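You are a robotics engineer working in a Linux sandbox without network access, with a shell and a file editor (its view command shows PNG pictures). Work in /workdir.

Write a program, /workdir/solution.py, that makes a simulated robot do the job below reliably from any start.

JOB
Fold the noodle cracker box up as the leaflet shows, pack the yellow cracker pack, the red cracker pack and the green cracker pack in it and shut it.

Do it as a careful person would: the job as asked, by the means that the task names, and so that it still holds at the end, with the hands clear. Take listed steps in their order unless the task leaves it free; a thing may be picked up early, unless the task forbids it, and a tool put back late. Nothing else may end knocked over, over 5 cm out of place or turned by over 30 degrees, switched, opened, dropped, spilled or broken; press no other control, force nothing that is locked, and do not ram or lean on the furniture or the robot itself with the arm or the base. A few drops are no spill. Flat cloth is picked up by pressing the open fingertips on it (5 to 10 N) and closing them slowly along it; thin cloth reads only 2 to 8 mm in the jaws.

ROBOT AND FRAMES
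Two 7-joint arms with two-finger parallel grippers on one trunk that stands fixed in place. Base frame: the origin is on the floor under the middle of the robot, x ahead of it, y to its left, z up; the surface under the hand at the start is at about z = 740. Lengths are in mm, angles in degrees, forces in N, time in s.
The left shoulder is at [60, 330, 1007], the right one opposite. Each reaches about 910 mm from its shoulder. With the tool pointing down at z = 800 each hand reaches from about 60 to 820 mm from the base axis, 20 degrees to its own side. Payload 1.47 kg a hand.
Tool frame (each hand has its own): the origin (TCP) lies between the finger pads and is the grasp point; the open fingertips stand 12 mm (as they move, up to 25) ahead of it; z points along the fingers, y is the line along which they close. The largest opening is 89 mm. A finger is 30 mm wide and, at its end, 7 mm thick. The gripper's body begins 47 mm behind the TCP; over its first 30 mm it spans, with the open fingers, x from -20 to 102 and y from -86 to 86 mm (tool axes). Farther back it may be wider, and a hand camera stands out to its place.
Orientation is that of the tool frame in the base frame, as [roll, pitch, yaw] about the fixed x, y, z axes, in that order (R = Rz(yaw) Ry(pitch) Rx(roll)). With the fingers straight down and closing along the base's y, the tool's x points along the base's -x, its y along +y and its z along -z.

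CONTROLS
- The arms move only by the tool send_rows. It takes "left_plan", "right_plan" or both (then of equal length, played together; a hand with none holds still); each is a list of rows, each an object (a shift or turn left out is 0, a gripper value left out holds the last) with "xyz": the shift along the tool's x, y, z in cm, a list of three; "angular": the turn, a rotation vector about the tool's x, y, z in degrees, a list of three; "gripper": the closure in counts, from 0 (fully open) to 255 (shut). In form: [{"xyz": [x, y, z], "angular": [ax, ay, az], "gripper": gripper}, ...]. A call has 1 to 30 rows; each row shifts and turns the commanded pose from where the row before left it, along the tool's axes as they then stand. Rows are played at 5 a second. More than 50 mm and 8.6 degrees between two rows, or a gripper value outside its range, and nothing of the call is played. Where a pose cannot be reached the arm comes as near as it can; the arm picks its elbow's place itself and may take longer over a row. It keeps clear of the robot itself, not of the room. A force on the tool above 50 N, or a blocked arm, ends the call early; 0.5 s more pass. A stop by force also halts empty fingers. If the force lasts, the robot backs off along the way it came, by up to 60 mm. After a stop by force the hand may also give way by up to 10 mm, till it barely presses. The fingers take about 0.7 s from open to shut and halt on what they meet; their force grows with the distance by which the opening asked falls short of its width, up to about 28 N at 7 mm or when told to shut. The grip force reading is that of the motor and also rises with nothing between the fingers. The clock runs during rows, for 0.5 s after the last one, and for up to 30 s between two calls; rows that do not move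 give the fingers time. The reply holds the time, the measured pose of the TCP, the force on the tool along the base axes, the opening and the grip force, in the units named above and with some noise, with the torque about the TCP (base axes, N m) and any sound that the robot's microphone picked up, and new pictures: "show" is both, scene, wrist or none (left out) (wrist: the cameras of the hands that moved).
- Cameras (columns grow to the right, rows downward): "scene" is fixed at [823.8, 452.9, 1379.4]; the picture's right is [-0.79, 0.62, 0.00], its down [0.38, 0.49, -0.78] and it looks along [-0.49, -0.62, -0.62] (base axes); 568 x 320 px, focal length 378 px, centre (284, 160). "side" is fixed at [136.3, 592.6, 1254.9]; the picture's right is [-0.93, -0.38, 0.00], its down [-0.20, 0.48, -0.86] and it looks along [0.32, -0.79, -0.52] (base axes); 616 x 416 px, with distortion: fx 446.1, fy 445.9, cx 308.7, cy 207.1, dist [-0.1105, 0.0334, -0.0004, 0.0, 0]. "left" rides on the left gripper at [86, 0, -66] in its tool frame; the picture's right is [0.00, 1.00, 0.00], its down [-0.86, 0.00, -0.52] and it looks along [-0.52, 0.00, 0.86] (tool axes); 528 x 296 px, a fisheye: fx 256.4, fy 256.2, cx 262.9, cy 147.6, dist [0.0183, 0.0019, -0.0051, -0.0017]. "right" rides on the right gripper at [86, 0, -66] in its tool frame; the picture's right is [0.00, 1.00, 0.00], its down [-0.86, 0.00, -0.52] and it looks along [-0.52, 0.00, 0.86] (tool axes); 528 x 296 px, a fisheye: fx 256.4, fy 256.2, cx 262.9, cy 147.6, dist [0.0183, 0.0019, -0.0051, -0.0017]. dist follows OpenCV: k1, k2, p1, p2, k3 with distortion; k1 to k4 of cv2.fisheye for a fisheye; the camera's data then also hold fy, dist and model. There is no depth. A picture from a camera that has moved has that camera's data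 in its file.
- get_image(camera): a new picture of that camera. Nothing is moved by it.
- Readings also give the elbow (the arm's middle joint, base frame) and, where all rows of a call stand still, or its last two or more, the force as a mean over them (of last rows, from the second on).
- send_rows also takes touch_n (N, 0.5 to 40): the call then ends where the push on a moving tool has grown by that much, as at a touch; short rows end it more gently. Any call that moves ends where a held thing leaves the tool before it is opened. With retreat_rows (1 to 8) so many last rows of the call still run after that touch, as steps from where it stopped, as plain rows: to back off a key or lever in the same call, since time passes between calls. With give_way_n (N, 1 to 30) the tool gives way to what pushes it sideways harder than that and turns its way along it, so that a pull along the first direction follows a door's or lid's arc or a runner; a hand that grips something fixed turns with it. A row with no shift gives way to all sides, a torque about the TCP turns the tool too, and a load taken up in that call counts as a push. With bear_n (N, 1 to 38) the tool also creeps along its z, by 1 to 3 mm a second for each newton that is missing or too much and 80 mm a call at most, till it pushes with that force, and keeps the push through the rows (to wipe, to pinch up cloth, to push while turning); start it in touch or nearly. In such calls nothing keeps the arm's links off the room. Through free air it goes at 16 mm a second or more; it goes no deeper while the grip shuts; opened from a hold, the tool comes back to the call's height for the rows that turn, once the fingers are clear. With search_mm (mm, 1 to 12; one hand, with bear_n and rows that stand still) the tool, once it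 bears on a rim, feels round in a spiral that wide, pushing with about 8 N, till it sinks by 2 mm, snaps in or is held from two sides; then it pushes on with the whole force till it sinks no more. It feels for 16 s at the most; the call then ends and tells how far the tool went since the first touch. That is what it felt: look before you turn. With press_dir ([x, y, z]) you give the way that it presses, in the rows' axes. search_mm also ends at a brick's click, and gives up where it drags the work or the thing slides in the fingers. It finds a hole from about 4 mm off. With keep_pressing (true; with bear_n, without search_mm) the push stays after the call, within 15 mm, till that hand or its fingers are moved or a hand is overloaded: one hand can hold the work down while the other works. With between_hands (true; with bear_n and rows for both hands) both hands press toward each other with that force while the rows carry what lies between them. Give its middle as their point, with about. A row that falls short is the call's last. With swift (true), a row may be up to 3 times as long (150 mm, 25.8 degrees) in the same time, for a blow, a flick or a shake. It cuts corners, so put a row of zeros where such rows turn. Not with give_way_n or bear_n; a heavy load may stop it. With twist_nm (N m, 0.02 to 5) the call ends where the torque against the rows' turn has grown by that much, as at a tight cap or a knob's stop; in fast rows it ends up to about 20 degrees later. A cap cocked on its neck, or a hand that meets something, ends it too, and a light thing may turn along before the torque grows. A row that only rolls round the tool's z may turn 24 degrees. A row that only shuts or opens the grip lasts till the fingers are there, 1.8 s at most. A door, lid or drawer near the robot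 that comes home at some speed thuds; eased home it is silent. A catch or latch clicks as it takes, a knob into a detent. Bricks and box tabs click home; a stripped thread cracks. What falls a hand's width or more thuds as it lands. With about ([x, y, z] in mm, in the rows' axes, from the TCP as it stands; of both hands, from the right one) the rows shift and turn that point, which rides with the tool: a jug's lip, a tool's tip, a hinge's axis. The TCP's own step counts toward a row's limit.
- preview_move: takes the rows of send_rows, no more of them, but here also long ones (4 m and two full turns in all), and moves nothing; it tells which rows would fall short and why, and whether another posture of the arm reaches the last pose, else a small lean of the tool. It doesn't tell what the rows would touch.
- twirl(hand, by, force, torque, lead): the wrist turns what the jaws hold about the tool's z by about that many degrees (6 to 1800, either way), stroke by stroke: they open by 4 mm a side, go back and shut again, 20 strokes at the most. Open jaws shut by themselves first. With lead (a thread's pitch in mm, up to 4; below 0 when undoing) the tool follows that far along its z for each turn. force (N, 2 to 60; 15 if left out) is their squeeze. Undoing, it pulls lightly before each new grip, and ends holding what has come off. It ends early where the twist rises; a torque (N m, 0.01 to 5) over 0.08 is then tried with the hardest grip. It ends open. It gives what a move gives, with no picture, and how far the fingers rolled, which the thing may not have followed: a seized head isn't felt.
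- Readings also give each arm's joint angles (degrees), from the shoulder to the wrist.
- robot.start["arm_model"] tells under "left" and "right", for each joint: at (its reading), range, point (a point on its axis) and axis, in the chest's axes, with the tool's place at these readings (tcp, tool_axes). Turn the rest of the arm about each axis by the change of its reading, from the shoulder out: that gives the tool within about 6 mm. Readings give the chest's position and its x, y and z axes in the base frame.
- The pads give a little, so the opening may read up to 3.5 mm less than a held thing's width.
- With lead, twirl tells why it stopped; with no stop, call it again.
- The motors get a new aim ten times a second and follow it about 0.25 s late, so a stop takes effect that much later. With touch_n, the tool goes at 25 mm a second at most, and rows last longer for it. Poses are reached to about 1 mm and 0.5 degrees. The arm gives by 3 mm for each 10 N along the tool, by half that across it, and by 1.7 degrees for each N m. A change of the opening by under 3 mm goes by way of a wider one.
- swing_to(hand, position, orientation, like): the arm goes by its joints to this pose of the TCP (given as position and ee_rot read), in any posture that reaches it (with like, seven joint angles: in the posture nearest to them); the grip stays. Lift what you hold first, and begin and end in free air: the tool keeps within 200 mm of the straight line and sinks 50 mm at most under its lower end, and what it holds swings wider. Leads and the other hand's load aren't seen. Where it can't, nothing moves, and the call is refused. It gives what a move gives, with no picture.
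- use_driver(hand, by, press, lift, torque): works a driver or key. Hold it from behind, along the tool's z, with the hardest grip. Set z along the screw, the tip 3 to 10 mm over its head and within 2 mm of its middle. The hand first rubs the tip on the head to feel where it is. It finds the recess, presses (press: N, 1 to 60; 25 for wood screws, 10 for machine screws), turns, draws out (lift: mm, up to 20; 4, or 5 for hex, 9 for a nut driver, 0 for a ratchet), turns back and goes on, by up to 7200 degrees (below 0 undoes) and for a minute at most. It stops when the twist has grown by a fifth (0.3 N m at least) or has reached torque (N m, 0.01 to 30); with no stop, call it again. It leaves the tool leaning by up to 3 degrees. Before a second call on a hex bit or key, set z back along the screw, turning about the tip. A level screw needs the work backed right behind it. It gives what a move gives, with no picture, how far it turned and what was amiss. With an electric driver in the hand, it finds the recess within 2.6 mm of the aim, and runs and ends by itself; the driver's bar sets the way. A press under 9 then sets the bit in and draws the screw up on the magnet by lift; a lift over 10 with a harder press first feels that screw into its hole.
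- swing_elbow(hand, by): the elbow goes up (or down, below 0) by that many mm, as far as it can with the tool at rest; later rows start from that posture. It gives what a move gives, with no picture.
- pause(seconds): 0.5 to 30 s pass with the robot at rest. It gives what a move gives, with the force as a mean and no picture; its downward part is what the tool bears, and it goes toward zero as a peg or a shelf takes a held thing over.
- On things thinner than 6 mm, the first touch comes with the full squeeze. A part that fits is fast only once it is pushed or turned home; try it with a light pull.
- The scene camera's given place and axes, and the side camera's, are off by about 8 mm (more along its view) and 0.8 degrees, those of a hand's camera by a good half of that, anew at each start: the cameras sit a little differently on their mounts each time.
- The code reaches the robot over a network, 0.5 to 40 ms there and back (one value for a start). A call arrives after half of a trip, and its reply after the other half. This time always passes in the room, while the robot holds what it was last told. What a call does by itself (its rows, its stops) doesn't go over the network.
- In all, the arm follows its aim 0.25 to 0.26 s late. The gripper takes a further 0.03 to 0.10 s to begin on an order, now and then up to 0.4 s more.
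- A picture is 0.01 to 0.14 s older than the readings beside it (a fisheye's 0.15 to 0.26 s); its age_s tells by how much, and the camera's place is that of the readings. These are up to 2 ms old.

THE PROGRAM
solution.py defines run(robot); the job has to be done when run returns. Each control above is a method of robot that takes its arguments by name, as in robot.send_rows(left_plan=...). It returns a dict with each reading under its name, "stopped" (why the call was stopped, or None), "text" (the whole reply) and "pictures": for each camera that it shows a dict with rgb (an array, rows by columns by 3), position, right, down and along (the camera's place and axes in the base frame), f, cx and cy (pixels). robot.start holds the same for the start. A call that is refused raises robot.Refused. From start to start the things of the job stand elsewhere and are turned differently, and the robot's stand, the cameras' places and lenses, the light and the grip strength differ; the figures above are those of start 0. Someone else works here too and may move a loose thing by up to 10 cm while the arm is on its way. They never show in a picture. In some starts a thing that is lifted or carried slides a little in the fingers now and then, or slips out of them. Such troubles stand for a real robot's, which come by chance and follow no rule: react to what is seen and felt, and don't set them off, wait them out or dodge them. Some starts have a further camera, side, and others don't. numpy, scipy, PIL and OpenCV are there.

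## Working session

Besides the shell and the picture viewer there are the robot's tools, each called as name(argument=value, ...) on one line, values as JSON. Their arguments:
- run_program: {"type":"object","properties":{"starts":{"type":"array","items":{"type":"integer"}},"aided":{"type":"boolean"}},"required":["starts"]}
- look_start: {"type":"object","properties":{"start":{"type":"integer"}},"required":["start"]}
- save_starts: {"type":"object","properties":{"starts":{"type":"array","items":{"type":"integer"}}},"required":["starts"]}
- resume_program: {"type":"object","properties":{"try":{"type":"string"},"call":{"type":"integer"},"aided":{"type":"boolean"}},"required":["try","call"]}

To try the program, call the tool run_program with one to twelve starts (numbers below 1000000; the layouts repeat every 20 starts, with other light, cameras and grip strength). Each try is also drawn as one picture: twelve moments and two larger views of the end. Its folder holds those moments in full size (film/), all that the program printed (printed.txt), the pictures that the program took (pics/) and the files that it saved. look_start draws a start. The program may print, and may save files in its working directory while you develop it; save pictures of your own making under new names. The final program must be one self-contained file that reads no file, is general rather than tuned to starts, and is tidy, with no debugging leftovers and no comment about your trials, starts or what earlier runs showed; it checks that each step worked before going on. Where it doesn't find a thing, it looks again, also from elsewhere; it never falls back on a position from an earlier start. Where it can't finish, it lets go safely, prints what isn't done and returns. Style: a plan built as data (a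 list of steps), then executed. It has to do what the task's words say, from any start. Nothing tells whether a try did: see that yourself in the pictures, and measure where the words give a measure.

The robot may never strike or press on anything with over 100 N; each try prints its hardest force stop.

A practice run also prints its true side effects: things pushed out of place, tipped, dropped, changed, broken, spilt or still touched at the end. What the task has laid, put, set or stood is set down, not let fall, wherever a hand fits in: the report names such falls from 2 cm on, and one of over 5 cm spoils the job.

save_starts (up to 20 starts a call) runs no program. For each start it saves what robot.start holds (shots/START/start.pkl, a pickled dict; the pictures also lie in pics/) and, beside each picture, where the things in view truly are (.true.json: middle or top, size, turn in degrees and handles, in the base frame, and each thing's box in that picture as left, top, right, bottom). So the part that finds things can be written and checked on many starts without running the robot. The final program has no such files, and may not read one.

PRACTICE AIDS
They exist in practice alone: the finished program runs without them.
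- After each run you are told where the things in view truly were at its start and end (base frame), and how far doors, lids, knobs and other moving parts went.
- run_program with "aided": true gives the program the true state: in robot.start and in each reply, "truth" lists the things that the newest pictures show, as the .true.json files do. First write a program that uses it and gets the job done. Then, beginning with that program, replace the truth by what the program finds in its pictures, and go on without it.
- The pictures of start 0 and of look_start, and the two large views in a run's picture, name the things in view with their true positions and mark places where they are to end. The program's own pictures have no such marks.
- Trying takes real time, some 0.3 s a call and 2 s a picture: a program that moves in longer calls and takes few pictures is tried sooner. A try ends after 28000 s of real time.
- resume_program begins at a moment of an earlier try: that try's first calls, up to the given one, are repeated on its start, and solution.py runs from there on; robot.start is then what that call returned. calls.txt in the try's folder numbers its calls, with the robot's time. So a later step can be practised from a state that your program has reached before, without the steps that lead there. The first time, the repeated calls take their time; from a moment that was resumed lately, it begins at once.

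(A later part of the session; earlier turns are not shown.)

run_program(starts=[240,241,243,246,248,249,251,252,253,255,258,259])

```text
start 240: the program ran to its end; ended at 1099 s after 768 calls; force stops 0; side effects: none; picture: runs/077_start240/film.png
truly, at the start (base frame, mm): noodle cracker box middle [450.0, -268.0, 741.0], turned 148.0 degrees; yellow cracker pack middle [365.0, 56.0, 750.0], turned -15.0 degrees; noodle cracker box inside top [449.0, -269.0, 743.0], turned 148.0 degrees; red cracker pack middle [417.0, 181.0, 750.0], turned 22.0 degrees; green cracker pack middle [625.0, 97.0, 750.0], turned -157.0 degrees; bamboo slat middle [405.0, 292.0, 756.0], turned 0.0 degrees; bamboo slat middle [405.0, 346.0, 756.0], turned 0.0 degrees; noodle cracker box right front ear middle [403.0, -106.0, 741.0], turned to -0.0 degrees (shut 90.0, open 0.0); dowel cap middle [550.0, 330.0, 749.0], turned 90.0 degrees; noodle cracker box right side middle [343.0, -201.0, 741.0], turned to 0.0 degrees (shut 90.0, open 0.0); noodle cracker box front wall middle [508.0, -174.0, 741.0], turned to -0.0 degrees (shut 90.0, open 0.0); dowel cap middle [605.0, 330.0, 749.0], turned 90.0 degrees; noodle cracker box inner wall middle [537.0, -128.0, 741.0], turned to -0.0 degrees (shut 90.0, open 0.0); noodle cracker box wall top middle [523.0, -150.0, 741.0], turned to -0.0 degrees (shut 90.0, open 0.0); noodle cracker box back wall middle [391.0, -362.0, 741.0], turned to -0.0 degrees (shut 90.0, open 0.0); noodle cracker box right back ear middle [285.0, -295.0, 741.0], turned to 0.0 degrees (shut 90.0, open 0.0)
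truly, at the end (base frame, mm): noodle cracker box middle [375.0, 77.0, 741.0], turned -173.0 degrees; yellow cracker pack middle [320.0, 69.0, 753.0], turned -78.0 degrees; noodle cracker box inside top [375.0, 75.0, 743.0], turned -173.0 degrees; red cracker pack middle [432.0, 82.0, 753.0], turned 97.0 degrees; green cracker pack middle [375.0, 79.0, 753.0], turned -82.0 degrees; noodle cracker box wall top middle [364.0, 159.0, 790.0], turned to 90.0 degrees (shut 90.0, open 0.0); noodle cracker box right lid wing middle [278.0, 62.0, 770.0], turned to 87.9 degrees (shut 90.0, open 0.0); noodle cracker box lid middle [375.0, 72.0, 788.0], turned to 90.6 degrees (shut 90.0, open 0.0); noodle cracker box right side middle [274.0, 64.0, 766.0], turned to 90.7 degrees (shut 90.0, open 0.0); noodle cracker box right front ear middle [293.0, 150.0, 765.0], turned to 89.6 degrees (shut 90.0, open 0.0); noodle cracker box front wall middle [364.0, 163.0, 766.0], turned to 89.4 degrees (shut 90.0, open 0.0); noodle cracker box lid flap middle [365.0, 149.0, 768.0], turned to 98.5 degrees (shut 90.0, open 0.0); noodle cracker box inner wall middle [364.0, 156.0, 766.0], turned to 89.2 degrees (shut 90.0, open 0.0); noodle cracker box right back ear middle [312.0, -16.0, 765.0], turned to 89.7 degrees (shut 90.0, open 0.0); noodle cracker box left front ear middle [435.0, 168.0, 765.0], turned to 89.6 degrees (shut 90.0, open 0.0); noodle cracker box back wall middle [386.0, -9.0, 766.0], turned to 90.2 degrees (shut 90.0, open 0.0)
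truly, parts that move: noodle cracker box right front ear turns from 90 (shut) to 0 (open) degrees: -0 at the start, -67.8 to 165.2 on the way, 89.6 at the end; noodle cracker box right side turns from 90 (shut) to 0 (open) degrees: 0 at the start, 0 to 157.5 on the way, 90.7 at the end; noodle cracker box front wall turns from 90 (shut) to 0 (open) degrees: -0 at the start, -0.1 to 90.7 on the way, 89.4 at the end; noodle cracker box inner wall turns from 90 (shut) to 0 (open) degrees: -0 at the start, -0 to 140.7 on the way, 89.2 at the end; noodle cracker box wall top turns from 90 (shut) to 0 (open) degrees: -0 at the start, -0.2 to 91.6 on the way, 90 at the end; noodle cracker box back wall turns from 90 (shut) to 0 (open) degrees: -0 at the start, -1 to 90.5 on the way, 90.2 at the end; noodle cracker box right back ear turns from 90 (shut) to 0 (open) degrees: 0 at the start, -67.8 to 165.2 on the way, 89.7 at the end; noodle cracker box left side turns from 90 (shut) to 0 (open) degrees: 0 at the start, 0 to 157.8 on the way, 90.5 at the end
The box is packed and shut.

start 241: the program ran to its end; ended at 1132 s after 807 calls; force stops 0; side effects: none; picture: runs/077_start241/film.png
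truly, at the start (base frame, mm): noodle cracker box middle [388.0, -211.0, 741.0], turned -177.0 degrees; yellow cracker pack middle [407.0, 53.0, 750.0], turned 23.0 degrees; noodle cracker box inside top [388.0, -213.0, 743.0], turned -177.0 degrees; red cracker pack middle [385.0, 191.0, 750.0], turned -15.0 degrees; green cracker pack middle [566.0, 61.0, 750.0], turned -132.0 degrees; noodle cracker box back wall middle [393.0, -322.0, 741.0], turned to -0.0 degrees (shut 90.0, open 0.0); bamboo slat middle [405.0, 292.0, 756.0], turned 0.0 degrees; noodle cracker box left side middle [513.0, -205.0, 741.0], turned to 0.0 degrees (shut 90.0, open 0.0); noodle cracker box inner wall middle [379.0, -47.0, 741.0], turned to -0.0 degrees (shut 90.0, open 0.0); noodle cracker box right side middle [262.0, -218.0, 741.0], turned to 0.0 degrees (shut 90.0, open 0.0); noodle cracker box front wall middle [382.0, -101.0, 741.0], turned to -0.0 degrees (shut 90.0, open 0.0); noodle cracker box left back ear middle [519.0, -315.0, 741.0], turned to 0.0 degrees (shut 90.0, open 0.0); noodle cracker box right back ear middle [268.0, -328.0, 741.0], turned to 0.0 degrees (shut 90.0, open 0.0); noodle cracker box wall top middle [380.0, -73.0, 741.0], turned to -0.0 degrees (shut 90.0, open 0.0); noodle cracker box left front ear middle [507.0, -93.0, 741.0], turned to -0.0 degrees (shut 90.0, open 0.0); noodle cracker box lid middle [399.0, -427.0, 741.0], turned to 0.0 degrees (shut 90.0, open 0.0)
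truly, at the end (base frame, mm): noodle cracker box middle [371.0, 85.0, 741.0], turned -173.0 degrees; yellow cracker pack middle [317.0, 77.0, 753.0], turned 99.0 degrees; noodle cracker box inside top [372.0, 83.0, 743.0], turned -173.0 degrees; red cracker pack middle [427.0, 91.0, 753.0], turned -87.0 degrees; green cracker pack middle [371.0, 85.0, 753.0], turned -83.0 degrees; noodle cracker box wall top middle [361.0, 168.0, 790.0], turned to 89.8 degrees (shut 90.0, open 0.0); noodle cracker box right lid wing middle [275.0, 71.0, 770.0], turned to 87.9 degrees (shut 90.0, open 0.0); noodle cracker box lid middle [372.0, 80.0, 788.0], turned to 90.5 degrees (shut 90.0, open 0.0); noodle cracker box right side middle [271.0, 73.0, 766.0], turned to 90.5 degrees (shut 90.0, open 0.0); noodle cracker box right front ear middle [290.0, 159.0, 765.0], turned to 89.6 degrees (shut 90.0, open 0.0); noodle cracker box front wall middle [361.0, 171.0, 766.0], turned to 89.4 degrees (shut 90.0, open 0.0); noodle cracker box lid flap middle [363.0, 157.0, 768.0], turned to 100.5 degrees (shut 90.0, open 0.0); noodle cracker box inner wall middle [362.0, 164.0, 766.0], turned to 89.4 degrees (shut 90.0, open 0.0); noodle cracker box left front ear middle [433.0, 176.0, 765.0], turned to 89.6 degrees (shut 90.0, open 0.0); noodle cracker box back wall middle [382.0, -1.0, 766.0], turned to 90.3 degrees (shut 90.0, open 0.0); bamboo slat middle [405.0, 292.0, 756.0], turned 0.0 degrees
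truly, parts that move: noodle cracker box back wall turns from 90 (shut) to 0 (open) degrees: -0 at the start, -1.3 to 90.5 on the way, 90.3 at the end; noodle cracker box left side turns from 90 (shut) to 0 (open) degrees: 0 at the start, 0 to 157.8 on the way, 90.1 at the end; noodle cracker box inner wall turns from 90 (shut) to 0 (open) degrees: -0 at the start, -0 to 140.2 on the way, 89.4 at the end; noodle cracker box right side turns from 90 (shut) to 0 (open) degrees: 0 at the start, 0 to 158.9 on the way, 90.5 at the end; noodle cracker box front wall turns from 90 (shut) to 0 (open) degrees: -0 at the start, -0.1 to 90.7 on the way, 89.4 at the end; noodle cracker box left back ear turns from 90 (shut) to 0 (open) degrees: 0 at the start, -68.3 to 167.6 on the way, 89.8 at the end; noodle cracker box right back ear turns from 90 (shut) to 0 (open) degrees: 0 at the start, -72.2 to 165 on the way, 89.8 at the end; noodle cracker box wall top turns from 90 (shut) to 0 (open) degrees: -0 at the start, -0.7 to 91.3 on the way, 89.8 at the end
Could not pack the red pack: stopped in row 17 (left hand): the held thing left the tool; the commanded pose is now the measured one.
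The box is packed and shut.

start 243: the program ran to its end; ended at 1050 s after 737 calls; force stops 0; side effects: none; picture: runs/077_start243/film.png
truly, at the start (base frame, mm): noodle cracker box middle [397.0, -180.0, 741.0], turned -180.0 degrees; yellow cracker pack middle [263.0, 73.0, 750.0], turned -82.0 degrees; noodle cracker box inside top [397.0, -182.0, 743.0], turned -180.0 degrees; red cracker pack middle [305.0, 209.0, 750.0], turned 159.0 degrees; green cracker pack middle [536.0, 188.0, 750.0], turned -54.0 degrees; bamboo slat middle [355.0, 292.0, 756.0], turned 0.0 degrees; noodle cracker box left side middle [523.0, -179.0, 741.0], turned to 0.0 degrees (shut 90.0, open 0.0); noodle cracker box front wall middle [396.0, -70.0, 741.0], turned to -0.0 degrees (shut 90.0, open 0.0); noodle cracker box wall top middle [396.0, -42.0, 741.0], turned to -0.0 degrees (shut 90.0, open 0.0); noodle cracker box left front ear middle [522.0, -67.0, 741.0], turned to -0.0 degrees (shut 90.0, open 0.0); noodle cracker box back wall middle [398.0, -291.0, 741.0], turned to -0.0 degrees (shut 90.0, open 0.0); dowel cap middle [500.0, 330.0, 749.0], turned 90.0 degrees; noodle cracker box inner wall middle [396.0, -15.0, 741.0], turned to -0.0 degrees (shut 90.0, open 0.0); bamboo slat middle [355.0, 346.0, 756.0], turned 0.0 degrees; noodle cracker box left back ear middle [524.0, -290.0, 741.0], turned to 0.0 degrees (shut 90.0, open 0.0); noodle cracker box right side middle [272.0, -181.0, 741.0], turned to 0.0 degrees (shut 90.0, open 0.0)
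truly, at the end (base frame, mm): noodle cracker box middle [373.0, 80.0, 741.0], turned -174.0 degrees; yellow cracker pack middle [317.0, 72.0, 753.0], turned -84.0 degrees; noodle cracker box inside top [373.0, 78.0, 743.0], turned -174.0 degrees; red cracker pack middle [429.0, 84.0, 753.0], turned 94.0 degrees; green cracker pack middle [372.0, 78.0, 753.0], turned -84.0 degrees; noodle cracker box wall top middle [364.0, 163.0, 790.0], turned to 90.1 degrees (shut 90.0, open 0.0); noodle cracker box right lid wing middle [276.0, 68.0, 770.0], turned to 87.9 degrees (shut 90.0, open 0.0); noodle cracker box lid middle [373.0, 75.0, 788.0], turned to 90.5 degrees (shut 90.0, open 0.0); noodle cracker box right side middle [272.0, 69.0, 766.0], turned to 90.6 degrees (shut 90.0, open 0.0); noodle cracker box right front ear middle [292.0, 155.0, 765.0], turned to 89.6 degrees (shut 90.0, open 0.0); noodle cracker box front wall middle [364.0, 166.0, 766.0], turned to 89.4 degrees (shut 90.0, open 0.0); noodle cracker box lid flap middle [365.0, 152.0, 768.0], turned to 100.3 degrees (shut 90.0, open 0.0); noodle cracker box inner wall middle [364.0, 159.0, 766.0], turned to 89.0 degrees (shut 90.0, open 0.0); noodle cracker box right back ear middle [307.0, -11.0, 765.0], turned to 89.8 degrees (shut 90.0, open 0.0); noodle cracker box left front ear middle [436.0, 170.0, 765.0], turned to 89.6 degrees (shut 90.0, open 0.0); bamboo slat middle [355.0, 292.0, 756.0], turned 0.0 degrees
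truly, parts that move: noodle cracker box left side turns from 90 (shut) to 0 (open) degrees: 0 at the start, 0 to 158.2 on the way, 90.6 at the end; noodle cracker box front wall turns from 90 (shut) to 0 (open) degrees: -0 at the start, -0.1 to 90.7 on the way, 89.4 at the end; noodle cracker box wall top turns from 90 (shut) to 0 (open) degrees: -0 at the start, -0.2 to 91.7 on the way, 90.1 at the end; noodle cracker box left front ear turns from 90 (shut) to 0 (open) degrees: -0 at the start, -69.8 to 166.6 on the way, 89.6 at the end; noodle cracker box back wall turns from 90 (shut) to 0 (open) degrees: -0 at the start, -0.9 to 90.5 on the way, 90.3 at the end; noodle cracker box inner wall turns from 90 (shut) to 0 (open) degrees: -0 at the start, -0 to 140.6 on the way, 89 at the end; noodle cracker box left back ear turns from 90 (shut) to 0 (open) degrees: 0 at the start, -69.7 to 165.5 on the way, 89.8 at the end; noodle cracker box right side turns from 90 (shut) to 0 (open) degrees: 0 at the start, 0 to 158 on the way, 90.6 at the end
The box is packed and shut.

start 246: the program ran to its end; ended at 1143 s after 777 calls; force stops 0; side effects: none; picture: runs/077_start246/film.png
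truly, at the start (base frame, mm): noodle cracker box middle [472.0, -82.0, 741.0], turned 170.0 degrees; yellow cracker pack middle [319.0, 173.0, 750.0], turned 17.0 degrees; noodle cracker box inside top [471.0, -83.0, 743.0], turned 170.0 degrees; red cracker pack middle [379.0, 285.0, 750.0], turned -4.0 degrees; green cracker pack middle [598.0, 301.0, 750.0], turned -51.0 degrees; dowel cap middle [550.0, 430.0, 749.0], turned 90.0 degrees; dowel cap middle [605.0, 430.0, 749.0], turned 90.0 degrees; dowel cap middle [550.0, 485.0, 749.0], turned 90.0 degrees; dowel cap middle [605.0, 485.0, 749.0], turned 90.0 degrees; bamboo slat middle [405.0, 392.0, 756.0], turned 0.0 degrees; noodle cracker box back wall middle [452.0, -191.0, 741.0], turned to -0.0 degrees (shut 90.0, open 0.0); bamboo slat middle [405.0, 446.0, 756.0], turned 0.0 degrees; noodle cracker box right side middle [348.0, -59.0, 741.0], turned to 0.0 degrees (shut 90.0, open 0.0); noodle cracker box right back ear middle [329.0, -168.0, 741.0], turned to 0.0 degrees (shut 90.0, open 0.0); noodle cracker box front wall middle [492.0, 27.0, 741.0], turned to -0.0 degrees (shut 90.0, open 0.0); noodle cracker box left side middle [595.0, -104.0, 741.0], turned to 0.0 degrees (shut 90.0, open 0.0)
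truly, at the end (base frame, mm): noodle cracker box middle [371.0, 83.0, 741.0], turned -173.0 degrees; yellow cracker pack middle [316.0, 74.0, 753.0], turned 98.0 degrees; noodle cracker box inside top [371.0, 82.0, 743.0], turned -173.0 degrees; red cracker pack middle [426.0, 87.0, 753.0], turned -85.0 degrees; green cracker pack middle [372.0, 79.0, 753.0], turned -83.0 degrees; noodle cracker box wall top middle [360.0, 166.0, 790.0], turned to 89.7 degrees (shut 90.0, open 0.0); noodle cracker box right lid wing middle [275.0, 69.0, 769.0], turned to 87.9 degrees (shut 90.0, open 0.0); noodle cracker box lid middle [372.0, 79.0, 788.0], turned to 91.1 degrees (shut 90.0, open 0.0); noodle cracker box right side middle [271.0, 70.0, 766.0], turned to 90.5 degrees (shut 90.0, open 0.0); noodle cracker box right front ear middle [289.0, 157.0, 765.0], turned to 89.6 degrees (shut 90.0, open 0.0); noodle cracker box front wall middle [360.0, 169.0, 766.0], turned to 89.4 degrees (shut 90.0, open 0.0); noodle cracker box inner wall middle [361.0, 162.0, 766.0], turned to 89.4 degrees (shut 90.0, open 0.0); noodle cracker box lid flap middle [362.0, 155.0, 766.0], turned to 100.4 degrees (shut 90.0, open 0.0); noodle cracker box left front ear middle [432.0, 175.0, 766.0], turned to 89.6 degrees (shut 90.0, open 0.0); noodle cracker box back wall middle [382.0, -3.0, 766.0], turned to 90.3 degrees (shut 90.0, open 0.0); noodle cracker box left lid wing middle [468.0, 94.0, 769.0], turned to 87.8 degrees (shut 90.0, open 0.0)
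truly, parts that move: noodle cracker box back wall turns from 90 (shut) to 0 (open) degrees: -0 at the start, -0.8 to 90.5 on the way, 90.3 at the end; noodle cracker box right side turns from 90 (shut) to 0 (open) degrees: 0 at the start, 0 to 158.2 on the way, 90.5 at the end; noodle cracker box right back ear turns from 90 (shut) to 0 (open) degrees: 0 at the start, -70 to 164.8 on the way, 89.8 at the end; noodle cracker box front wall turns from 90 (shut) to 0 (open) degrees: -0 at the start, -0.1 to 90.7 on the way, 89.4 at the end; noodle cracker box left side turns from 90 (shut) to 0 (open) degrees: 0 at the start, 0 to 157.9 on the way, 90 at the end; noodle cracker box left back ear turns from 90 (shut) to 0 (open) degrees: 0 at the start, -68.8 to 165.1 on the way, 89.8 at the end; noodle cracker box wall top turns from 90 (shut) to 0 (open) degrees: -0 at the start, -0.4 to 91.2 on the way, 89.7 at the end; noodle cracker box right front ear turns from 90 (shut) to 0 (open) degrees: -0 at the start, -70 to 168.2 on the way, 89.6 at the end
The box is packed and shut.

start 248: the program ran to its end; ended at 1136 s after 793 calls; force stops 0; side effects: none; picture: runs/077_start248/film.png
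truly, at the start (base frame, mm): noodle cracker box middle [500.0, -138.0, 741.0], turned -176.0 degrees; yellow cracker pack middle [308.0, 95.0, 750.0], turned -164.0 degrees; noodle cracker box inside top [500.0, -140.0, 743.0], turned -176.0 degrees; red cracker pack middle [255.0, 237.0, 750.0], turned -78.0 degrees; green cracker pack middle [452.0, 246.0, 750.0], turned -174.0 degrees; noodle cracker box front wall middle [491.0, -28.0, 741.0], turned to -0.0 degrees (shut 90.0, open 0.0); noodle cracker box right side middle [374.0, -148.0, 741.0], turned to 0.0 degrees (shut 90.0, open 0.0); noodle cracker box wall top middle [489.0, -1.0, 741.0], turned to -0.0 degrees (shut 90.0, open 0.0); noodle cracker box right front ear middle [366.0, -36.0, 741.0], turned to -0.0 degrees (shut 90.0, open 0.0); noodle cracker box inner wall middle [487.0, 26.0, 741.0], turned to -0.0 degrees (shut 90.0, open 0.0); bamboo slat middle [355.0, 342.0, 756.0], turned 0.0 degrees; noodle cracker box back wall middle [508.0, -249.0, 741.0], turned to -0.0 degrees (shut 90.0, open 0.0); noodle cracker box left side middle [625.0, -129.0, 741.0], turned to 0.0 degrees (shut 90.0, open 0.0); noodle cracker box right back ear middle [383.0, -258.0, 741.0], turned to 0.0 degrees (shut 90.0, open 0.0); noodle cracker box left front ear middle [616.0, -17.0, 741.0], turned to -0.0 degrees (shut 90.0, open 0.0); bamboo slat middle [355.0, 396.0, 756.0], turned 0.0 degrees
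truly, at the end (base frame, mm): noodle cracker box middle [370.0, 85.0, 741.0], turned -174.0 degrees; yellow cracker pack middle [315.0, 78.0, 753.0], turned -81.0 degrees; noodle cracker box inside top [370.0, 84.0, 743.0], turned -174.0 degrees; red cracker pack middle [426.0, 91.0, 753.0], turned -82.0 degrees; green cracker pack middle [371.0, 84.0, 753.0], turned 96.0 degrees; noodle cracker box wall top middle [361.0, 169.0, 790.0], turned to 90.1 degrees (shut 90.0, open 0.0); noodle cracker box right lid wing middle [273.0, 73.0, 770.0], turned to 87.9 degrees (shut 90.0, open 0.0); noodle cracker box lid middle [370.0, 81.0, 789.0], turned to 90.1 degrees (shut 90.0, open 0.0); noodle cracker box right side middle [269.0, 75.0, 766.0], turned to 90.5 degrees (shut 90.0, open 0.0); noodle cracker box right front ear middle [289.0, 161.0, 765.0], turned to 89.6 degrees (shut 90.0, open 0.0); noodle cracker box lid flap middle [362.0, 158.0, 769.0], turned to 99.3 degrees (shut 90.0, open 0.0); noodle cracker box front wall middle [361.0, 172.0, 766.0], turned to 89.4 degrees (shut 90.0, open 0.0); noodle cracker box inner wall middle [362.0, 165.0, 766.0], turned to 89.1 degrees (shut 90.0, open 0.0); noodle cracker box right back ear middle [305.0, -5.0, 765.0], turned to 89.8 degrees (shut 90.0, open 0.0); noodle cracker box left front ear middle [433.0, 176.0, 765.0], turned to 89.6 degrees (shut 90.0, open 0.0); noodle cracker box back wall middle [379.0, -1.0, 766.0], turned to 90.3 degrees (shut 90.0, open 0.0)
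truly, parts that move: noodle cracker box front wall turns from 90 (shut) to 0 (open) degrees: -0 at the start, -0.1 to 90.7 on the way, 89.4 at the end; noodle cracker box right side turns from 90 (shut) to 0 (open) degrees: 0 at the start, 0 to 159 on the way, 90.5 at the end; noodle cracker box wall top turns from 90 (shut) to 0 (open) degrees: -0 at the start, -0.6 to 91.6 on the way, 90.1 at the end; noodle cracker box right front ear turns from 90 (shut) to 0 (open) degrees: -0 at the start, -72.5 to 165.4 on the way, 89.6 at the end; noodle cracker box inner wall turns from 90 (shut) to 0 (open) degrees: -0 at the start, -0 to 140.2 on the way, 89.1 at the end; noodle cracker box back wall turns from 90 (shut) to 0 (open) degrees: -0 at the start, -0.7 to 90.5 on the way, 90.3 at the end; noodle cracker box left side turns from 90 (shut) to 0 (open) degrees: 0 at the start, 0 to 157.9 on the way, 90.3 at the end; noodle cracker box right back ear turns from 90 (shut) to 0 (open) degrees: 0 at the start, -72.4 to 165.1 on the way, 89.8 at the end
The box is packed and shut.

start 249: the program ran to its end; ended at 1132 s after 806 calls; force stops 0; side effects: none; picture: runs/077_start249/film.png
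truly, at the start (base frame, mm): noodle cracker box middle [413.0, -184.0, 741.0], turned 158.0 degrees; yellow cracker pack middle [324.0, 42.0, 750.0], turned 26.0 degrees; noodle cracker box inside top [412.0, -186.0, 743.0], turned 158.0 degrees; red cracker pack middle [296.0, 214.0, 750.0], turned -11.0 degrees; green cracker pack middle [497.0, 177.0, 750.0], turned 52.0 degrees; bamboo slat middle [355.0, 292.0, 756.0], turned 0.0 degrees; bamboo slat middle [355.0, 346.0, 756.0], turned 0.0 degrees; dowel cap middle [500.0, 330.0, 749.0], turned 90.0 degrees; dowel cap middle [555.0, 330.0, 749.0], turned 90.0 degrees; dowel cap middle [500.0, 385.0, 749.0], turned 90.0 degrees; bamboo slat middle [355.0, 400.0, 756.0], turned 0.0 degrees; noodle cracker box front wall middle [455.0, -82.0, 741.0], turned to -0.0 degrees (shut 90.0, open 0.0); noodle cracker box left side middle [529.0, -232.0, 741.0], turned to 0.0 degrees (shut 90.0, open 0.0); noodle cracker box back wall middle [371.0, -287.0, 741.0], turned to -0.0 degrees (shut 90.0, open 0.0); noodle cracker box inner wall middle [475.0, -32.0, 741.0], turned to -0.0 degrees (shut 90.0, open 0.0); dowel cap middle [555.0, 385.0, 749.0], turned 90.0 degrees
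truly, at the end (base frame, mm): noodle cracker box middle [373.0, 78.0, 741.0], turned -172.0 degrees; yellow cracker pack middle [317.0, 68.0, 753.0], turned 98.0 degrees; noodle cracker box inside top [373.0, 77.0, 743.0], turned -172.0 degrees; red cracker pack middle [428.0, 85.0, 753.0], turned -84.0 degrees; green cracker pack middle [372.0, 78.0, 753.0], turned 98.0 degrees; noodle cracker box wall top middle [361.0, 161.0, 790.0], turned to 90.0 degrees (shut 90.0, open 0.0); noodle cracker box lid middle [373.0, 74.0, 789.0], turned to 90.1 degrees (shut 90.0, open 0.0); noodle cracker box right lid wing middle [276.0, 63.0, 770.0], turned to 87.9 degrees (shut 90.0, open 0.0); noodle cracker box right side middle [273.0, 65.0, 766.0], turned to 90.6 degrees (shut 90.0, open 0.0); noodle cracker box right front ear middle [290.0, 151.0, 765.0], turned to 89.6 degrees (shut 90.0, open 0.0); noodle cracker box lid flap middle [363.0, 151.0, 769.0], turned to 100.3 degrees (shut 90.0, open 0.0); noodle cracker box front wall middle [361.0, 164.0, 766.0], turned to 89.4 degrees (shut 90.0, open 0.0); noodle cracker box inner wall middle [362.0, 157.0, 766.0], turned to 89.1 degrees (shut 90.0, open 0.0); noodle cracker box right back ear middle [311.0, -14.0, 765.0], turned to 89.8 degrees (shut 90.0, open 0.0); noodle cracker box left front ear middle [433.0, 171.0, 766.0], turned to 89.6 degrees (shut 90.0, open 0.0); noodle cracker box back wall middle [385.0, -7.0, 766.0], turned to 90.3 degrees (shut 90.0, open 0.0)
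truly, parts that move: noodle cracker box front wall turns from 90 (shut) to 0 (open) degrees: -0 at the start, -0.1 to 90.6 on the way, 89.4 at the end; noodle cracker box left side turns from 90 (shut) to 0 (open) degrees: 0 at the start, -0.1 to 157.7 on the way, 89.9 at the end; noodle cracker box back wall turns from 90 (shut) to 0 (open) degrees: -0 at the start, -0.9 to 90.5 on the way, 90.3 at the end; noodle cracker box inner wall turns from 90 (shut) to 0 (open) degrees: -0 at the start, -0 to 140 on the way, 89.1 at the end; noodle cracker box wall top turns from 90 (shut) to 0 (open) degrees: -0 at the start, -0.3 to 91.5 on the way, 90 at the end; noodle cracker box right side turns from 90 (shut) to 0 (open) degrees: 0 at the start, 0 to 157 on the way, 90.6 at the end; noodle cracker box left front ear turns from 90 (shut) to 0 (open) degrees: -0 at the start, -68 to 165.7 on the way, 89.6 at the end; noodle cracker box left back ear turns from 90 (shut) to 0 (open) degrees: 0 at the start, -68 to 166.2 on the way, 89.8 at the end
The box is packed and shut.

start 251: the program ran to its end; ended at 1133 s after 815 calls; force stops 0; side effects: none; picture: runs/077_start251/film.png
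truly, at the start (base frame, mm): noodle cracker box middle [437.0, -174.0, 741.0], turned 170.0 degrees; yellow cracker pack middle [398.0, 75.0, 750.0], turned -178.0 degrees; noodle cracker box inside top [436.0, -176.0, 743.0], turned 170.0 degrees; red cracker pack middle [385.0, 222.0, 750.0], turned 165.0 degrees; green cracker pack middle [568.0, 142.0, 750.0], turned 18.0 degrees; noodle cracker box front wall middle [456.0, -65.0, 741.0], turned to -0.0 degrees (shut 90.0, open 0.0); noodle cracker box back wall middle [418.0, -283.0, 741.0], turned to -0.0 degrees (shut 90.0, open 0.0); noodle cracker box right side middle [313.0, -152.0, 741.0], turned to 0.0 degrees (shut 90.0, open 0.0); noodle cracker box left side middle [561.0, -196.0, 741.0], turned to 0.0 degrees (shut 90.0, open 0.0); noodle cracker box wall top middle [461.0, -38.0, 741.0], turned to -0.0 degrees (shut 90.0, open 0.0); noodle cracker box right front ear middle [333.0, -41.0, 741.0], turned to -0.0 degrees (shut 90.0, open 0.0); noodle cracker box inner wall middle [465.0, -11.0, 741.0], turned to -0.0 degrees (shut 90.0, open 0.0); noodle cracker box right back ear middle [294.0, -261.0, 741.0], turned to 0.0 degrees (shut 90.0, open 0.0); noodle cracker box left front ear middle [580.0, -85.0, 741.0], turned to -0.0 degrees (shut 90.0, open 0.0); noodle cracker box left back ear middle [541.0, -304.0, 741.0], turned to 0.0 degrees (shut 90.0, open 0.0); bamboo slat middle [405.0, 292.0, 756.0], turned 0.0 degrees
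truly, at the end (base frame, mm): noodle cracker box middle [375.0, 84.0, 741.0], turned -174.0 degrees; yellow cracker pack middle [321.0, 76.0, 753.0], turned -83.0 degrees; noodle cracker box inside top [375.0, 83.0, 743.0], turned -174.0 degrees; red cracker pack middle [429.0, 89.0, 753.0], turned 95.0 degrees; green cracker pack middle [376.0, 83.0, 753.0], turned 97.0 degrees; noodle cracker box wall top middle [366.0, 167.0, 790.0], turned to 89.8 degrees (shut 90.0, open 0.0); noodle cracker box right lid wing middle [278.0, 72.0, 769.0], turned to 87.9 degrees (shut 90.0, open 0.0); noodle cracker box lid middle [376.0, 80.0, 788.0], turned to 90.7 degrees (shut 90.0, open 0.0); noodle cracker box right side middle [275.0, 73.0, 766.0], turned to 90.7 degrees (shut 90.0, open 0.0); noodle cracker box right front ear middle [294.0, 159.0, 765.0], turned to 89.6 degrees (shut 90.0, open 0.0); noodle cracker box front wall middle [366.0, 171.0, 766.0], turned to 89.4 degrees (shut 90.0, open 0.0); noodle cracker box inner wall middle [366.0, 164.0, 766.0], turned to 89.4 degrees (shut 90.0, open 0.0); noodle cracker box lid flap middle [367.0, 157.0, 767.0], turned to 99.8 degrees (shut 90.0, open 0.0); noodle cracker box right back ear middle [311.0, -7.0, 765.0], turned to 89.8 degrees (shut 90.0, open 0.0); noodle cracker box left front ear middle [438.0, 175.0, 765.0], turned to 89.6 degrees (shut 90.0, open 0.0); noodle cracker box back wall middle [385.0, -1.0, 766.0], turned to 90.3 degrees (shut 90.0, open 0.0)
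truly, parts that move: noodle cracker box front wall turns from 90 (shut) to 0 (open) degrees: -0 at the start, -0.1 to 90.7 on the way, 89.4 at the end; noodle cracker box back wall turns from 90 (shut) to 0 (open) degrees: -0 at the start, -1.1 to 90.5 on the way, 90.3 at the end; noodle cracker box right side turns from 90 (shut) to 0 (open) degrees: 0 at the start, -0.1 to 158.9 on the way, 90.7 at the end; noodle cracker box left side turns from 90 (shut) to 0 (open) degrees: 0 at the start, -0.1 to 157.9 on the way, 90.6 at the end; noodle cracker box wall top turns from 90 (shut) to 0 (open) degrees: -0 at the start, -0.8 to 91.4 on the way, 89.8 at the end; noodle cracker box right front ear turns from 90 (shut) to 0 (open) degrees: -0 at the start, -72.4 to 165.3 on the way, 89.6 at the end; noodle cracker box inner wall turns from 90 (shut) to 0 (open) degrees: -0 at the start, -0 to 141.1 on the way, 89.4 at the end; noodle cracker box right back ear turns from 90 (shut) to 0 (open) degrees: 0 at the start, -72.3 to 164.6 on the way, 89.8 at the end
Could not crease the inner wall: the panel has slipped off the finger.
The box is packed and shut.

start 252: the program ran to its end; ended at 1078 s after 744 calls; force stops 0; side effects: none; picture: runs/077_start252/film.png
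truly, at the start (base frame, mm): noodle cracker box middle [395.0, -134.0, 741.0], turned 177.0 degrees; yellow cracker pack middle [407.0, 103.0, 750.0], turned -6.0 degrees; noodle cracker box inside top [394.0, -135.0, 743.0], turned 177.0 degrees; red cracker pack middle [405.0, 223.0, 750.0], turned 162.0 degrees; green cracker pack middle [589.0, 224.0, 750.0], turned 23.0 degrees; bamboo slat middle [405.0, 342.0, 756.0], turned 0.0 degrees; noodle cracker box front wall middle [401.0, -23.0, 741.0], turned to -0.0 degrees (shut 90.0, open 0.0); noodle cracker box wall top middle [403.0, 4.0, 741.0], turned to -0.0 degrees (shut 90.0, open 0.0); bamboo slat middle [405.0, 396.0, 756.0], turned 0.0 degrees; noodle cracker box inner wall middle [405.0, 31.0, 741.0], turned to -0.0 degrees (shut 90.0, open 0.0); noodle cracker box right side middle [269.0, -126.0, 741.0], turned to 0.0 degrees (shut 90.0, open 0.0); noodle cracker box right front ear middle [276.0, -14.0, 741.0], turned to -0.0 degrees (shut 90.0, open 0.0); noodle cracker box left side middle [520.0, -141.0, 741.0], turned to 0.0 degrees (shut 90.0, open 0.0); noodle cracker box left front ear middle [527.0, -29.0, 741.0], turned to -0.0 degrees (shut 90.0, open 0.0); noodle cracker box back wall middle [388.0, -244.0, 741.0], turned to -0.0 degrees (shut 90.0, open 0.0); dowel cap middle [550.0, 380.0, 749.0], turned 90.0 degrees
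truly, at the end (base frame, mm): noodle cracker box middle [373.0, 78.0, 741.0], turned -174.0 degrees; yellow cracker pack middle [318.0, 70.0, 753.0], turned 96.0 degrees; noodle cracker box inside top [373.0, 76.0, 743.0], turned -174.0 degrees; red cracker pack middle [428.0, 82.0, 753.0], turned 94.0 degrees; green cracker pack middle [373.0, 75.0, 753.0], turned 96.0 degrees; noodle cracker box wall top middle [365.0, 161.0, 790.0], turned to 89.5 degrees (shut 90.0, open 0.0); noodle cracker box right lid wing middle [276.0, 67.0, 770.0], turned to 87.9 degrees (shut 90.0, open 0.0); noodle cracker box lid middle [374.0, 74.0, 789.0], turned to 90.1 degrees (shut 90.0, open 0.0); noodle cracker box right side middle [272.0, 68.0, 766.0], turned to 90.6 degrees (shut 90.0, open 0.0); noodle cracker box right front ear middle [293.0, 154.0, 765.0], turned to 89.6 degrees (shut 90.0, open 0.0); noodle cracker box lid flap middle [366.0, 151.0, 769.0], turned to 100.4 degrees (shut 90.0, open 0.0); noodle cracker box front wall middle [364.0, 165.0, 766.0], turned to 89.4 degrees (shut 90.0, open 0.0); noodle cracker box inner wall middle [365.0, 157.0, 766.0], turned to 89.6 degrees (shut 90.0, open 0.0); noodle cracker box right back ear middle [308.0, -12.0, 765.0], turned to 89.8 degrees (shut 90.0, open 0.0); noodle cracker box left front ear middle [436.0, 168.0, 765.0], turned to 89.6 degrees (shut 90.0, open 0.0); noodle cracker box back wall middle [382.0, -8.0, 766.0], turned to 90.3 degrees (shut 90.0, open 0.0)
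truly, parts that move: noodle cracker box front wall turns from 90 (shut) to 0 (open) degrees: -0 at the start, -0.1 to 90.7 on the way, 89.4 at the end; noodle cracker box wall top turns from 90 (shut) to 0 (open) degrees: -0 at the start, -0.2 to 91.4 on the way, 89.5 at the end; noodle cracker box inner wall turns from 90 (shut) to 0 (open) degrees: -0 at the start, -0 to 139.6 on the way, 89.6 at the end; noodle cracker box right side turns from 90 (shut) to 0 (open) degrees: 0 at the start, 0 to 157.6 on the way, 90.6 at the end; noodle cracker box right front ear turns from 90 (shut) to 0 (open) degrees: -0 at the start, -68.3 to 166.8 on the way, 89.6 at the end; noodle cracker box left side turns from 90 (shut) to 0 (open) degrees: 0 at the start, 0 to 157.7 on the way, 90.8 at the end; noodle cracker box left front ear turns from 90 (shut) to 0 (open) degrees: -0 at the start, -68.1 to 166.6 on the way, 89.6 at the end; noodle cracker box back wall turns from 90 (shut) to 0 (open) degrees: -0 at the start, -1.2 to 90.5 on the way, 90.3 at the end
The box is packed and shut.

start 253: the program ran to its end; ended at 1077 s after 751 calls; force stops 0; side effects: none; picture: runs/077_start253/film.png
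truly, at the start (base frame, mm): noodle cracker box middle [404.0, -216.0, 741.0], turned -158.0 degrees; yellow cracker pack middle [351.0, 81.0, 750.0], turned 90.0 degrees; noodle cracker box inside top [404.0, -217.0, 743.0], turned -158.0 degrees; red cracker pack middle [474.0, 85.0, 750.0], turned -102.0 degrees; green cracker pack middle [282.0, 88.0, 750.0], turned -91.0 degrees; noodle cracker box left back ear middle [562.0, -270.0, 741.0], turned to 0.0 degrees (shut 90.0, open 0.0); noodle cracker box back wall middle [446.0, -318.0, 741.0], turned to -0.0 degrees (shut 90.0, open 0.0); noodle cracker box left lid wing middle [594.0, -374.0, 741.0], turned to 0.0 degrees (shut 90.0, open 0.0); noodle cracker box lid middle [486.0, -416.0, 741.0], turned to 0.0 degrees (shut 90.0, open 0.0); bamboo slat middle [405.0, 192.0, 756.0], turned 0.0 degrees; noodle cracker box left side middle [520.0, -168.0, 741.0], turned to 0.0 degrees (shut 90.0, open 0.0); box leaflet middle [761.0, -373.0, 873.0], turned -78.0 degrees; noodle cracker box left front ear middle [477.0, -64.0, 741.0], turned to -0.0 degrees (shut 90.0, open 0.0); bamboo slat middle [405.0, 246.0, 756.0], turned 0.0 degrees; dowel cap middle [550.0, 230.0, 749.0], turned 90.0 degrees; noodle cracker box inner wall middle [341.0, -63.0, 741.0], turned to -0.0 degrees (shut 90.0, open 0.0)
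truly, at the end (base frame, mm): noodle cracker box middle [371.0, 81.0, 741.0], turned -173.0 degrees; yellow cracker pack middle [317.0, 71.0, 753.0], turned 100.0 degrees; noodle cracker box inside top [371.0, 79.0, 743.0], turned -173.0 degrees; red cracker pack middle [427.0, 85.0, 753.0], turned -86.0 degrees; green cracker pack middle [371.0, 79.0, 753.0], turned -82.0 degrees; noodle cracker box wall top middle [361.0, 164.0, 790.0], turned to 89.2 degrees (shut 90.0, open 0.0); noodle cracker box right lid wing middle [274.0, 68.0, 770.0], turned to 88.0 degrees (shut 90.0, open 0.0); noodle cracker box lid middle [371.0, 77.0, 789.0], turned to 90.1 degrees (shut 90.0, open 0.0); noodle cracker box right side middle [270.0, 69.0, 766.0], turned to 90.7 degrees (shut 90.0, open 0.0); noodle cracker box right front ear middle [290.0, 156.0, 765.0], turned to 89.6 degrees (shut 90.0, open 0.0); noodle cracker box lid flap middle [362.0, 154.0, 769.0], turned to 100.2 degrees (shut 90.0, open 0.0); noodle cracker box front wall middle [361.0, 167.0, 766.0], turned to 89.4 degrees (shut 90.0, open 0.0); noodle cracker box inner wall middle [362.0, 160.0, 766.0], turned to 89.9 degrees (shut 90.0, open 0.0); noodle cracker box right back ear middle [307.0, -10.0, 765.0], turned to 89.8 degrees (shut 90.0, open 0.0); bamboo slat middle [405.0, 193.0, 756.0], turned 0.0 degrees; noodle cracker box left front ear middle [433.0, 172.0, 765.0], turned to 89.6 degrees (shut 90.0, open 0.0)
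truly, parts that move: noodle cracker box left back ear turns from 90 (shut) to 0 (open) degrees: 0 at the start, -66.3 to 167.4 on the way, 88.7 at the end; noodle cracker box back wall turns from 90 (shut) to 0 (open) degrees: -0 at the start, -1.4 to 90.5 on the way, 90.3 at the end; noodle cracker box left lid wing turns from 90 (shut) to 0 (open) degrees: 0 at the start, 0 to 104.1 on the way, 88 at the end; noodle cracker box lid turns from 90 (shut) to 0 (open) degrees: 0 at the start, -0.4 to 90.1 on the way, 90.1 at the end; noodle cracker box left side turns from 90 (shut) to 0 (open) degrees: 0 at the start, 0 to 157.3 on the way, 90.8 at the end; noodle cracker box left front ear turns from 90 (shut) to 0 (open) degrees: -0 at the start, -66.3 to 167.5 on the way, 89.6 at the end; noodle cracker box inner wall turns from 90 (shut) to 0 (open) degrees: -0 at the start, -0 to 140 on the way, 89.9 at the end; noodle cracker box lid flap turns from 90 (shut) to 0 (open) degrees: 0 at the start, 0 to 171.9 on the way, 100.2 at the end
The box is packed and shut.

start 255: the program ran to its end; ended at 1106 s after 789 calls; force stops 0; side effects: none; picture: runs/077_start255/film.png
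truly, at the start (base frame, mm): noodle cracker box middle [499.0, -191.0, 741.0], turned 173.0 degrees; yellow cracker pack middle [431.0, 118.0, 750.0], turned 27.0 degrees; noodle cracker box inside top [498.0, -192.0, 743.0], turned 173.0 degrees; red cracker pack middle [444.0, 223.0, 750.0], turned 10.0 degrees; green cracker pack middle [588.0, 81.0, 750.0], turned -61.0 degrees; bamboo slat middle [405.0, 292.0, 756.0], turned 0.0 degrees; bamboo slat middle [405.0, 346.0, 756.0], turned 0.0 degrees; noodle cracker box right side middle [374.0, -176.0, 741.0], turned to 0.0 degrees (shut 90.0, open 0.0); noodle cracker box inner wall middle [518.0, -27.0, 741.0], turned to -0.0 degrees (shut 90.0, open 0.0); dowel cap middle [550.0, 330.0, 749.0], turned 90.0 degrees; noodle cracker box right front ear middle [387.0, -65.0, 741.0], turned to -0.0 degrees (shut 90.0, open 0.0); noodle cracker box front wall middle [511.0, -81.0, 741.0], turned to -0.0 degrees (shut 90.0, open 0.0); noodle cracker box right back ear middle [361.0, -286.0, 741.0], turned to 0.0 degrees (shut 90.0, open 0.0); noodle cracker box wall top middle [515.0, -53.0, 741.0], turned to -0.0 degrees (shut 90.0, open 0.0); noodle cracker box back wall middle [486.0, -301.0, 741.0], turned to -0.0 degrees (shut 90.0, open 0.0); bamboo slat middle [405.0, 400.0, 756.0], turned 0.0 degrees
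truly, at the end (base frame, mm): noodle cracker box middle [373.0, 84.0, 741.0], turned -174.0 degrees; yellow cracker pack middle [318.0, 77.0, 753.0], turned 98.0 degrees; noodle cracker box inside top [373.0, 82.0, 743.0], turned -174.0 degrees; red cracker pack middle [428.0, 87.0, 753.0], turned 93.0 degrees; green cracker pack middle [374.0, 82.0, 753.0], turned -85.0 degrees; noodle cracker box wall top middle [365.0, 167.0, 790.0], turned to 89.8 degrees (shut 90.0, open 0.0); noodle cracker box right lid wing middle [276.0, 73.0, 770.0], turned to 87.8 degrees (shut 90.0, open 0.0); noodle cracker box lid middle [373.0, 79.0, 789.0], turned to 90.1 degrees (shut 90.0, open 0.0); noodle cracker box right side middle [272.0, 74.0, 766.0], turned to 90.0 degrees (shut 90.0, open 0.0); noodle cracker box right front ear middle [293.0, 160.0, 766.0], turned to 89.6 degrees (shut 90.0, open 0.0); noodle cracker box lid flap middle [366.0, 157.0, 769.0], turned to 98.4 degrees (shut 90.0, open 0.0); noodle cracker box front wall middle [364.0, 171.0, 766.0], turned to 89.4 degrees (shut 90.0, open 0.0); noodle cracker box inner wall middle [365.0, 163.0, 766.0], turned to 89.4 degrees (shut 90.0, open 0.0); noodle cracker box right back ear middle [306.0, -6.0, 765.0], turned to 89.8 degrees (shut 90.0, open 0.0); noodle cracker box left front ear middle [437.0, 174.0, 766.0], turned to 89.6 degrees (shut 90.0, open 0.0); noodle cracker box back wall middle [381.0, -2.0, 766.0], turned to 90.3 degrees (shut 90.0, open 0.0)
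truly, parts that move: noodle cracker box right side turns from 90 (shut) to 0 (open) degrees: 0 at the start, -0.1 to 158 on the way, 90 at the end; noodle cracker box inner wall turns from 90 (shut) to 0 (open) degrees: -0 at the start, -0 to 140.2 on the way, 89.4 at the end; noodle cracker box right front ear turns from 90 (shut) to 0 (open) degrees: -0 at the start, -69.4 to 165.9 on the way, 89.6 at the end; noodle cracker box front wall turns from 90 (shut) to 0 (open) degrees: -0 at the start, -0.1 to 90.7 on the way, 89.4 at the end; noodle cracker box right back ear turns from 90 (shut) to 0 (open) degrees: 0 at the start, -69.4 to 165.7 on the way, 89.8 at the end; noodle cracker box wall top turns from 90 (shut) to 0 (open) degrees: -0 at the start, -0.4 to 91.3 on the way, 89.8 at the end; noodle cracker box back wall turns from 90 (shut) to 0 (open) degrees: -0 at the start, -0.9 to 90.5 on the way, 90.3 at the end; noodle cracker box left side turns from 90 (shut) to 0 (open) degrees: 0 at the start, 0 to 158.3 on the way, 89.9 at the end
The box is packed and shut.

start 258: the program ran to its end; ended at 1113 s after 772 calls; force stops 0; side effects: none; picture: runs/077_start258/film.png
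truly, at the start (base frame, mm): noodle cracker box middle [442.0, -292.0, 741.0], turned 148.0 degrees; yellow cracker pack middle [344.0, 33.0, 750.0], turned 25.0 degrees; noodle cracker box inside top [441.0, -293.0, 743.0], turned 148.0 degrees; red cracker pack middle [386.0, 220.0, 750.0], turned 4.0 degrees; green cracker pack middle [566.0, -1.0, 750.0], turned -86.0 degrees; bamboo slat middle [405.0, 292.0, 756.0], turned 0.0 degrees; noodle cracker box right front ear middle [394.0, -130.0, 741.0], turned to -0.0 degrees (shut 90.0, open 0.0); noodle cracker box inner wall middle [529.0, -151.0, 741.0], turned to -0.0 degrees (shut 90.0, open 0.0); noodle cracker box right side middle [335.0, -225.0, 741.0], turned to 0.0 degrees (shut 90.0, open 0.0); noodle cracker box wall top middle [514.0, -174.0, 741.0], turned to -0.0 degrees (shut 90.0, open 0.0); bamboo slat middle [405.0, 346.0, 756.0], turned 0.0 degrees; dowel cap middle [550.0, 330.0, 749.0], turned 90.0 degrees; noodle cracker box right back ear middle [277.0, -319.0, 741.0], turned to 0.0 degrees (shut 90.0, open 0.0); noodle cracker box back wall middle [384.0, -386.0, 741.0], turned to -0.0 degrees (shut 90.0, open 0.0); noodle cracker box front wall middle [500.0, -197.0, 741.0], turned to -0.0 degrees (shut 90.0, open 0.0); dowel cap middle [605.0, 330.0, 749.0], turned 90.0 degrees
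truly, at the end (base frame, mm): noodle cracker box middle [371.0, 79.0, 741.0], turned -174.0 degrees; yellow cracker pack middle [317.0, 73.0, 753.0], turned 96.0 degrees; noodle cracker box inside top [372.0, 78.0, 743.0], turned -174.0 degrees; red cracker pack middle [430.0, 85.0, 753.0], turned 96.0 degrees; green cracker pack middle [373.0, 79.0, 753.0], turned -84.0 degrees; noodle cracker box wall top middle [363.0, 163.0, 790.0], turned to 89.6 degrees (shut 90.0, open 0.0); noodle cracker box right lid wing middle [275.0, 68.0, 770.0], turned to 87.9 degrees (shut 90.0, open 0.0); noodle cracker box lid middle [372.0, 75.0, 789.0], turned to 90.2 degrees (shut 90.0, open 0.0); noodle cracker box right side middle [271.0, 69.0, 766.0], turned to 90.4 degrees (shut 90.0, open 0.0); noodle cracker box right front ear middle [291.0, 155.0, 765.0], turned to 89.6 degrees (shut 90.0, open 0.0); noodle cracker box lid flap middle [364.0, 153.0, 769.0], turned to 98.3 degrees (shut 90.0, open 0.0); noodle cracker box front wall middle [363.0, 166.0, 766.0], turned to 89.4 degrees (shut 90.0, open 0.0); noodle cracker box inner wall middle [363.0, 159.0, 766.0], turned to 89.5 degrees (shut 90.0, open 0.0); noodle cracker box right back ear middle [306.0, -11.0, 765.0], turned to 89.8 degrees (shut 90.0, open 0.0); noodle cracker box left front ear middle [435.0, 170.0, 766.0], turned to 89.6 degrees (shut 90.0, open 0.0); noodle cracker box back wall middle [380.0, -7.0, 766.0], turned to 90.3 degrees (shut 90.0, open 0.0)
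truly, parts that move: noodle cracker box right front ear turns from 90 (shut) to 0 (open) degrees: -0 at the start, -70.5 to 167.9 on the way, 89.6 at the end; noodle cracker box inner wall turns from 90 (shut) to 0 (open) degrees: -0 at the start, -0 to 139.3 on the way, 89.5 at the end; noodle cracker box right side turns from 90 (shut) to 0 (open) degrees: 0 at the start, 0 to 158.3 on the way, 90.4 at the end; noodle cracker box wall top turns from 90 (shut) to 0 (open) degrees: -0 at the start, -0.6 to 91.2 on the way, 89.6 at the end; noodle cracker box right back ear turns from 90 (shut) to 0 (open) degrees: 0 at the start, -70.5 to 164.2 on the way, 89.8 at the end; noodle cracker box back wall turns from 90 (shut) to 0 (open) degrees: -0 at the start, -0.8 to 90.5 on the way, 90.3 at the end; noodle cracker box front wall turns from 90 (shut) to 0 (open) degrees: -0 at the start, -0.1 to 90.7 on the way, 89.4 at the end; noodle cracker box left side turns from 90 (shut) to 0 (open) degrees: 0 at the start, -0.1 to 153 on the way, 89.9 at the end
The box is packed and shut.

start 259: the program ran to its end; ended at 1248 s after 849 calls; force stops 0; side effects: none; picture: runs/077_start259/film.png
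truly, at the start (base frame, mm): noodle cracker box middle [370.0, -202.0, 741.0], turned -171.0 degrees; yellow cracker pack middle [357.0, 48.0, 750.0], turned 2.0 degrees; noodle cracker box inside top [370.0, -203.0, 743.0], turned -171.0 degrees; red cracker pack middle [306.0, 154.0, 750.0], turned -17.0 degrees; green cracker pack middle [552.0, 100.0, 750.0], turned 29.0 degrees; bamboo slat middle [355.0, 242.0, 756.0], turned 0.0 degrees; noodle cracker box back wall middle [387.0, -311.0, 741.0], turned to -0.0 degrees (shut 90.0, open 0.0); noodle cracker box left side middle [494.0, -182.0, 741.0], turned to 0.0 degrees (shut 90.0, open 0.0); dowel cap middle [500.0, 280.0, 749.0], turned 90.0 degrees; noodle cracker box left back ear middle [511.0, -291.0, 741.0], turned to 0.0 degrees (shut 90.0, open 0.0); bamboo slat middle [355.0, 296.0, 756.0], turned 0.0 degrees; noodle cracker box front wall middle [353.0, -92.0, 741.0], turned to -0.0 degrees (shut 90.0, open 0.0); noodle cracker box right side middle [246.0, -221.0, 741.0], turned to 0.0 degrees (shut 90.0, open 0.0); dowel cap middle [555.0, 280.0, 749.0], turned 90.0 degrees; noodle cracker box right back ear middle [263.0, -330.0, 741.0], turned to 0.0 degrees (shut 90.0, open 0.0); noodle cracker box wall top middle [348.0, -65.0, 741.0], turned to -0.0 degrees (shut 90.0, open 0.0)
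truly, at the end (base frame, mm): noodle cracker box middle [374.0, 75.0, 741.0], turned -174.0 degrees; yellow cracker pack middle [316.0, 68.0, 753.0], turned 97.0 degrees; noodle cracker box inside top [374.0, 74.0, 743.0], turned -174.0 degrees; red cracker pack middle [429.0, 80.0, 753.0], turned -86.0 degrees; green cracker pack middle [375.0, 74.0, 753.0], turned 96.0 degrees; noodle cracker box wall top middle [365.0, 158.0, 790.0], turned to 89.2 degrees (shut 90.0, open 0.0); noodle cracker box right lid wing middle [277.0, 63.0, 769.0], turned to 87.9 degrees (shut 90.0, open 0.0); noodle cracker box lid middle [374.0, 71.0, 788.0], turned to 90.8 degrees (shut 90.0, open 0.0); noodle cracker box right side middle [273.0, 65.0, 766.0], turned to 90.2 degrees (shut 90.0, open 0.0); noodle cracker box right front ear middle [293.0, 151.0, 765.0], turned to 89.6 degrees (shut 90.0, open 0.0); noodle cracker box front wall middle [365.0, 162.0, 766.0], turned to 89.4 degrees (shut 90.0, open 0.0); noodle cracker box inner wall middle [365.0, 155.0, 766.0], turned to 90.0 degrees (shut 90.0, open 0.0); noodle cracker box right back ear middle [309.0, -15.0, 765.0], turned to 89.8 degrees (shut 90.0, open 0.0); noodle cracker box lid flap middle [366.0, 148.0, 767.0], turned to 99.3 degrees (shut 90.0, open 0.0); bamboo slat middle [355.0, 242.0, 756.0], turned 0.0 degrees; noodle cracker box left front ear middle [437.0, 166.0, 766.0], turned to 89.6 degrees (shut 90.0, open 0.0)
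truly, parts that move: noodle cracker box back wall turns from 90 (shut) to 0 (open) degrees: -0 at the start, -1.6 to 90.5 on the way, 90.3 at the end; noodle cracker box left side turns from 90 (shut) to 0 (open) degrees: 0 at the start, 0 to 156.2 on the way, 89.4 at the end; noodle cracker box left back ear turns from 90 (shut) to 0 (open) degrees: 0 at the start, -62.9 to 165.8 on the way, 89.8 at the end; noodle cracker box front wall turns from 90 (shut) to 0 (open) degrees: -0 at the start, -0.1 to 90.6 on the way, 89.4 at the end; noodle cracker box right side turns from 90 (shut) to 0 (open) degrees: 0 at the start, 0 to 156.9 on the way, 90.2 at the end; noodle cracker box right back ear turns from 90 (shut) to 0 (open) degrees: 0 at the start, -66 to 164.2 on the way, 89.8 at the end; noodle cracker box wall top turns from 90 (shut) to 0 (open) degrees: -0 at the start, -0.5 to 90.8 on the way, 89.2 at the end; noodle cracker box left front ear turns from 90 (shut) to 0 (open) degrees: -0 at the start, -63 to 164 on the way, 89.6 at the end
Could not shut the lid with its wings and flap inside: the wings have not gone in.
The box is packed and shut.
```

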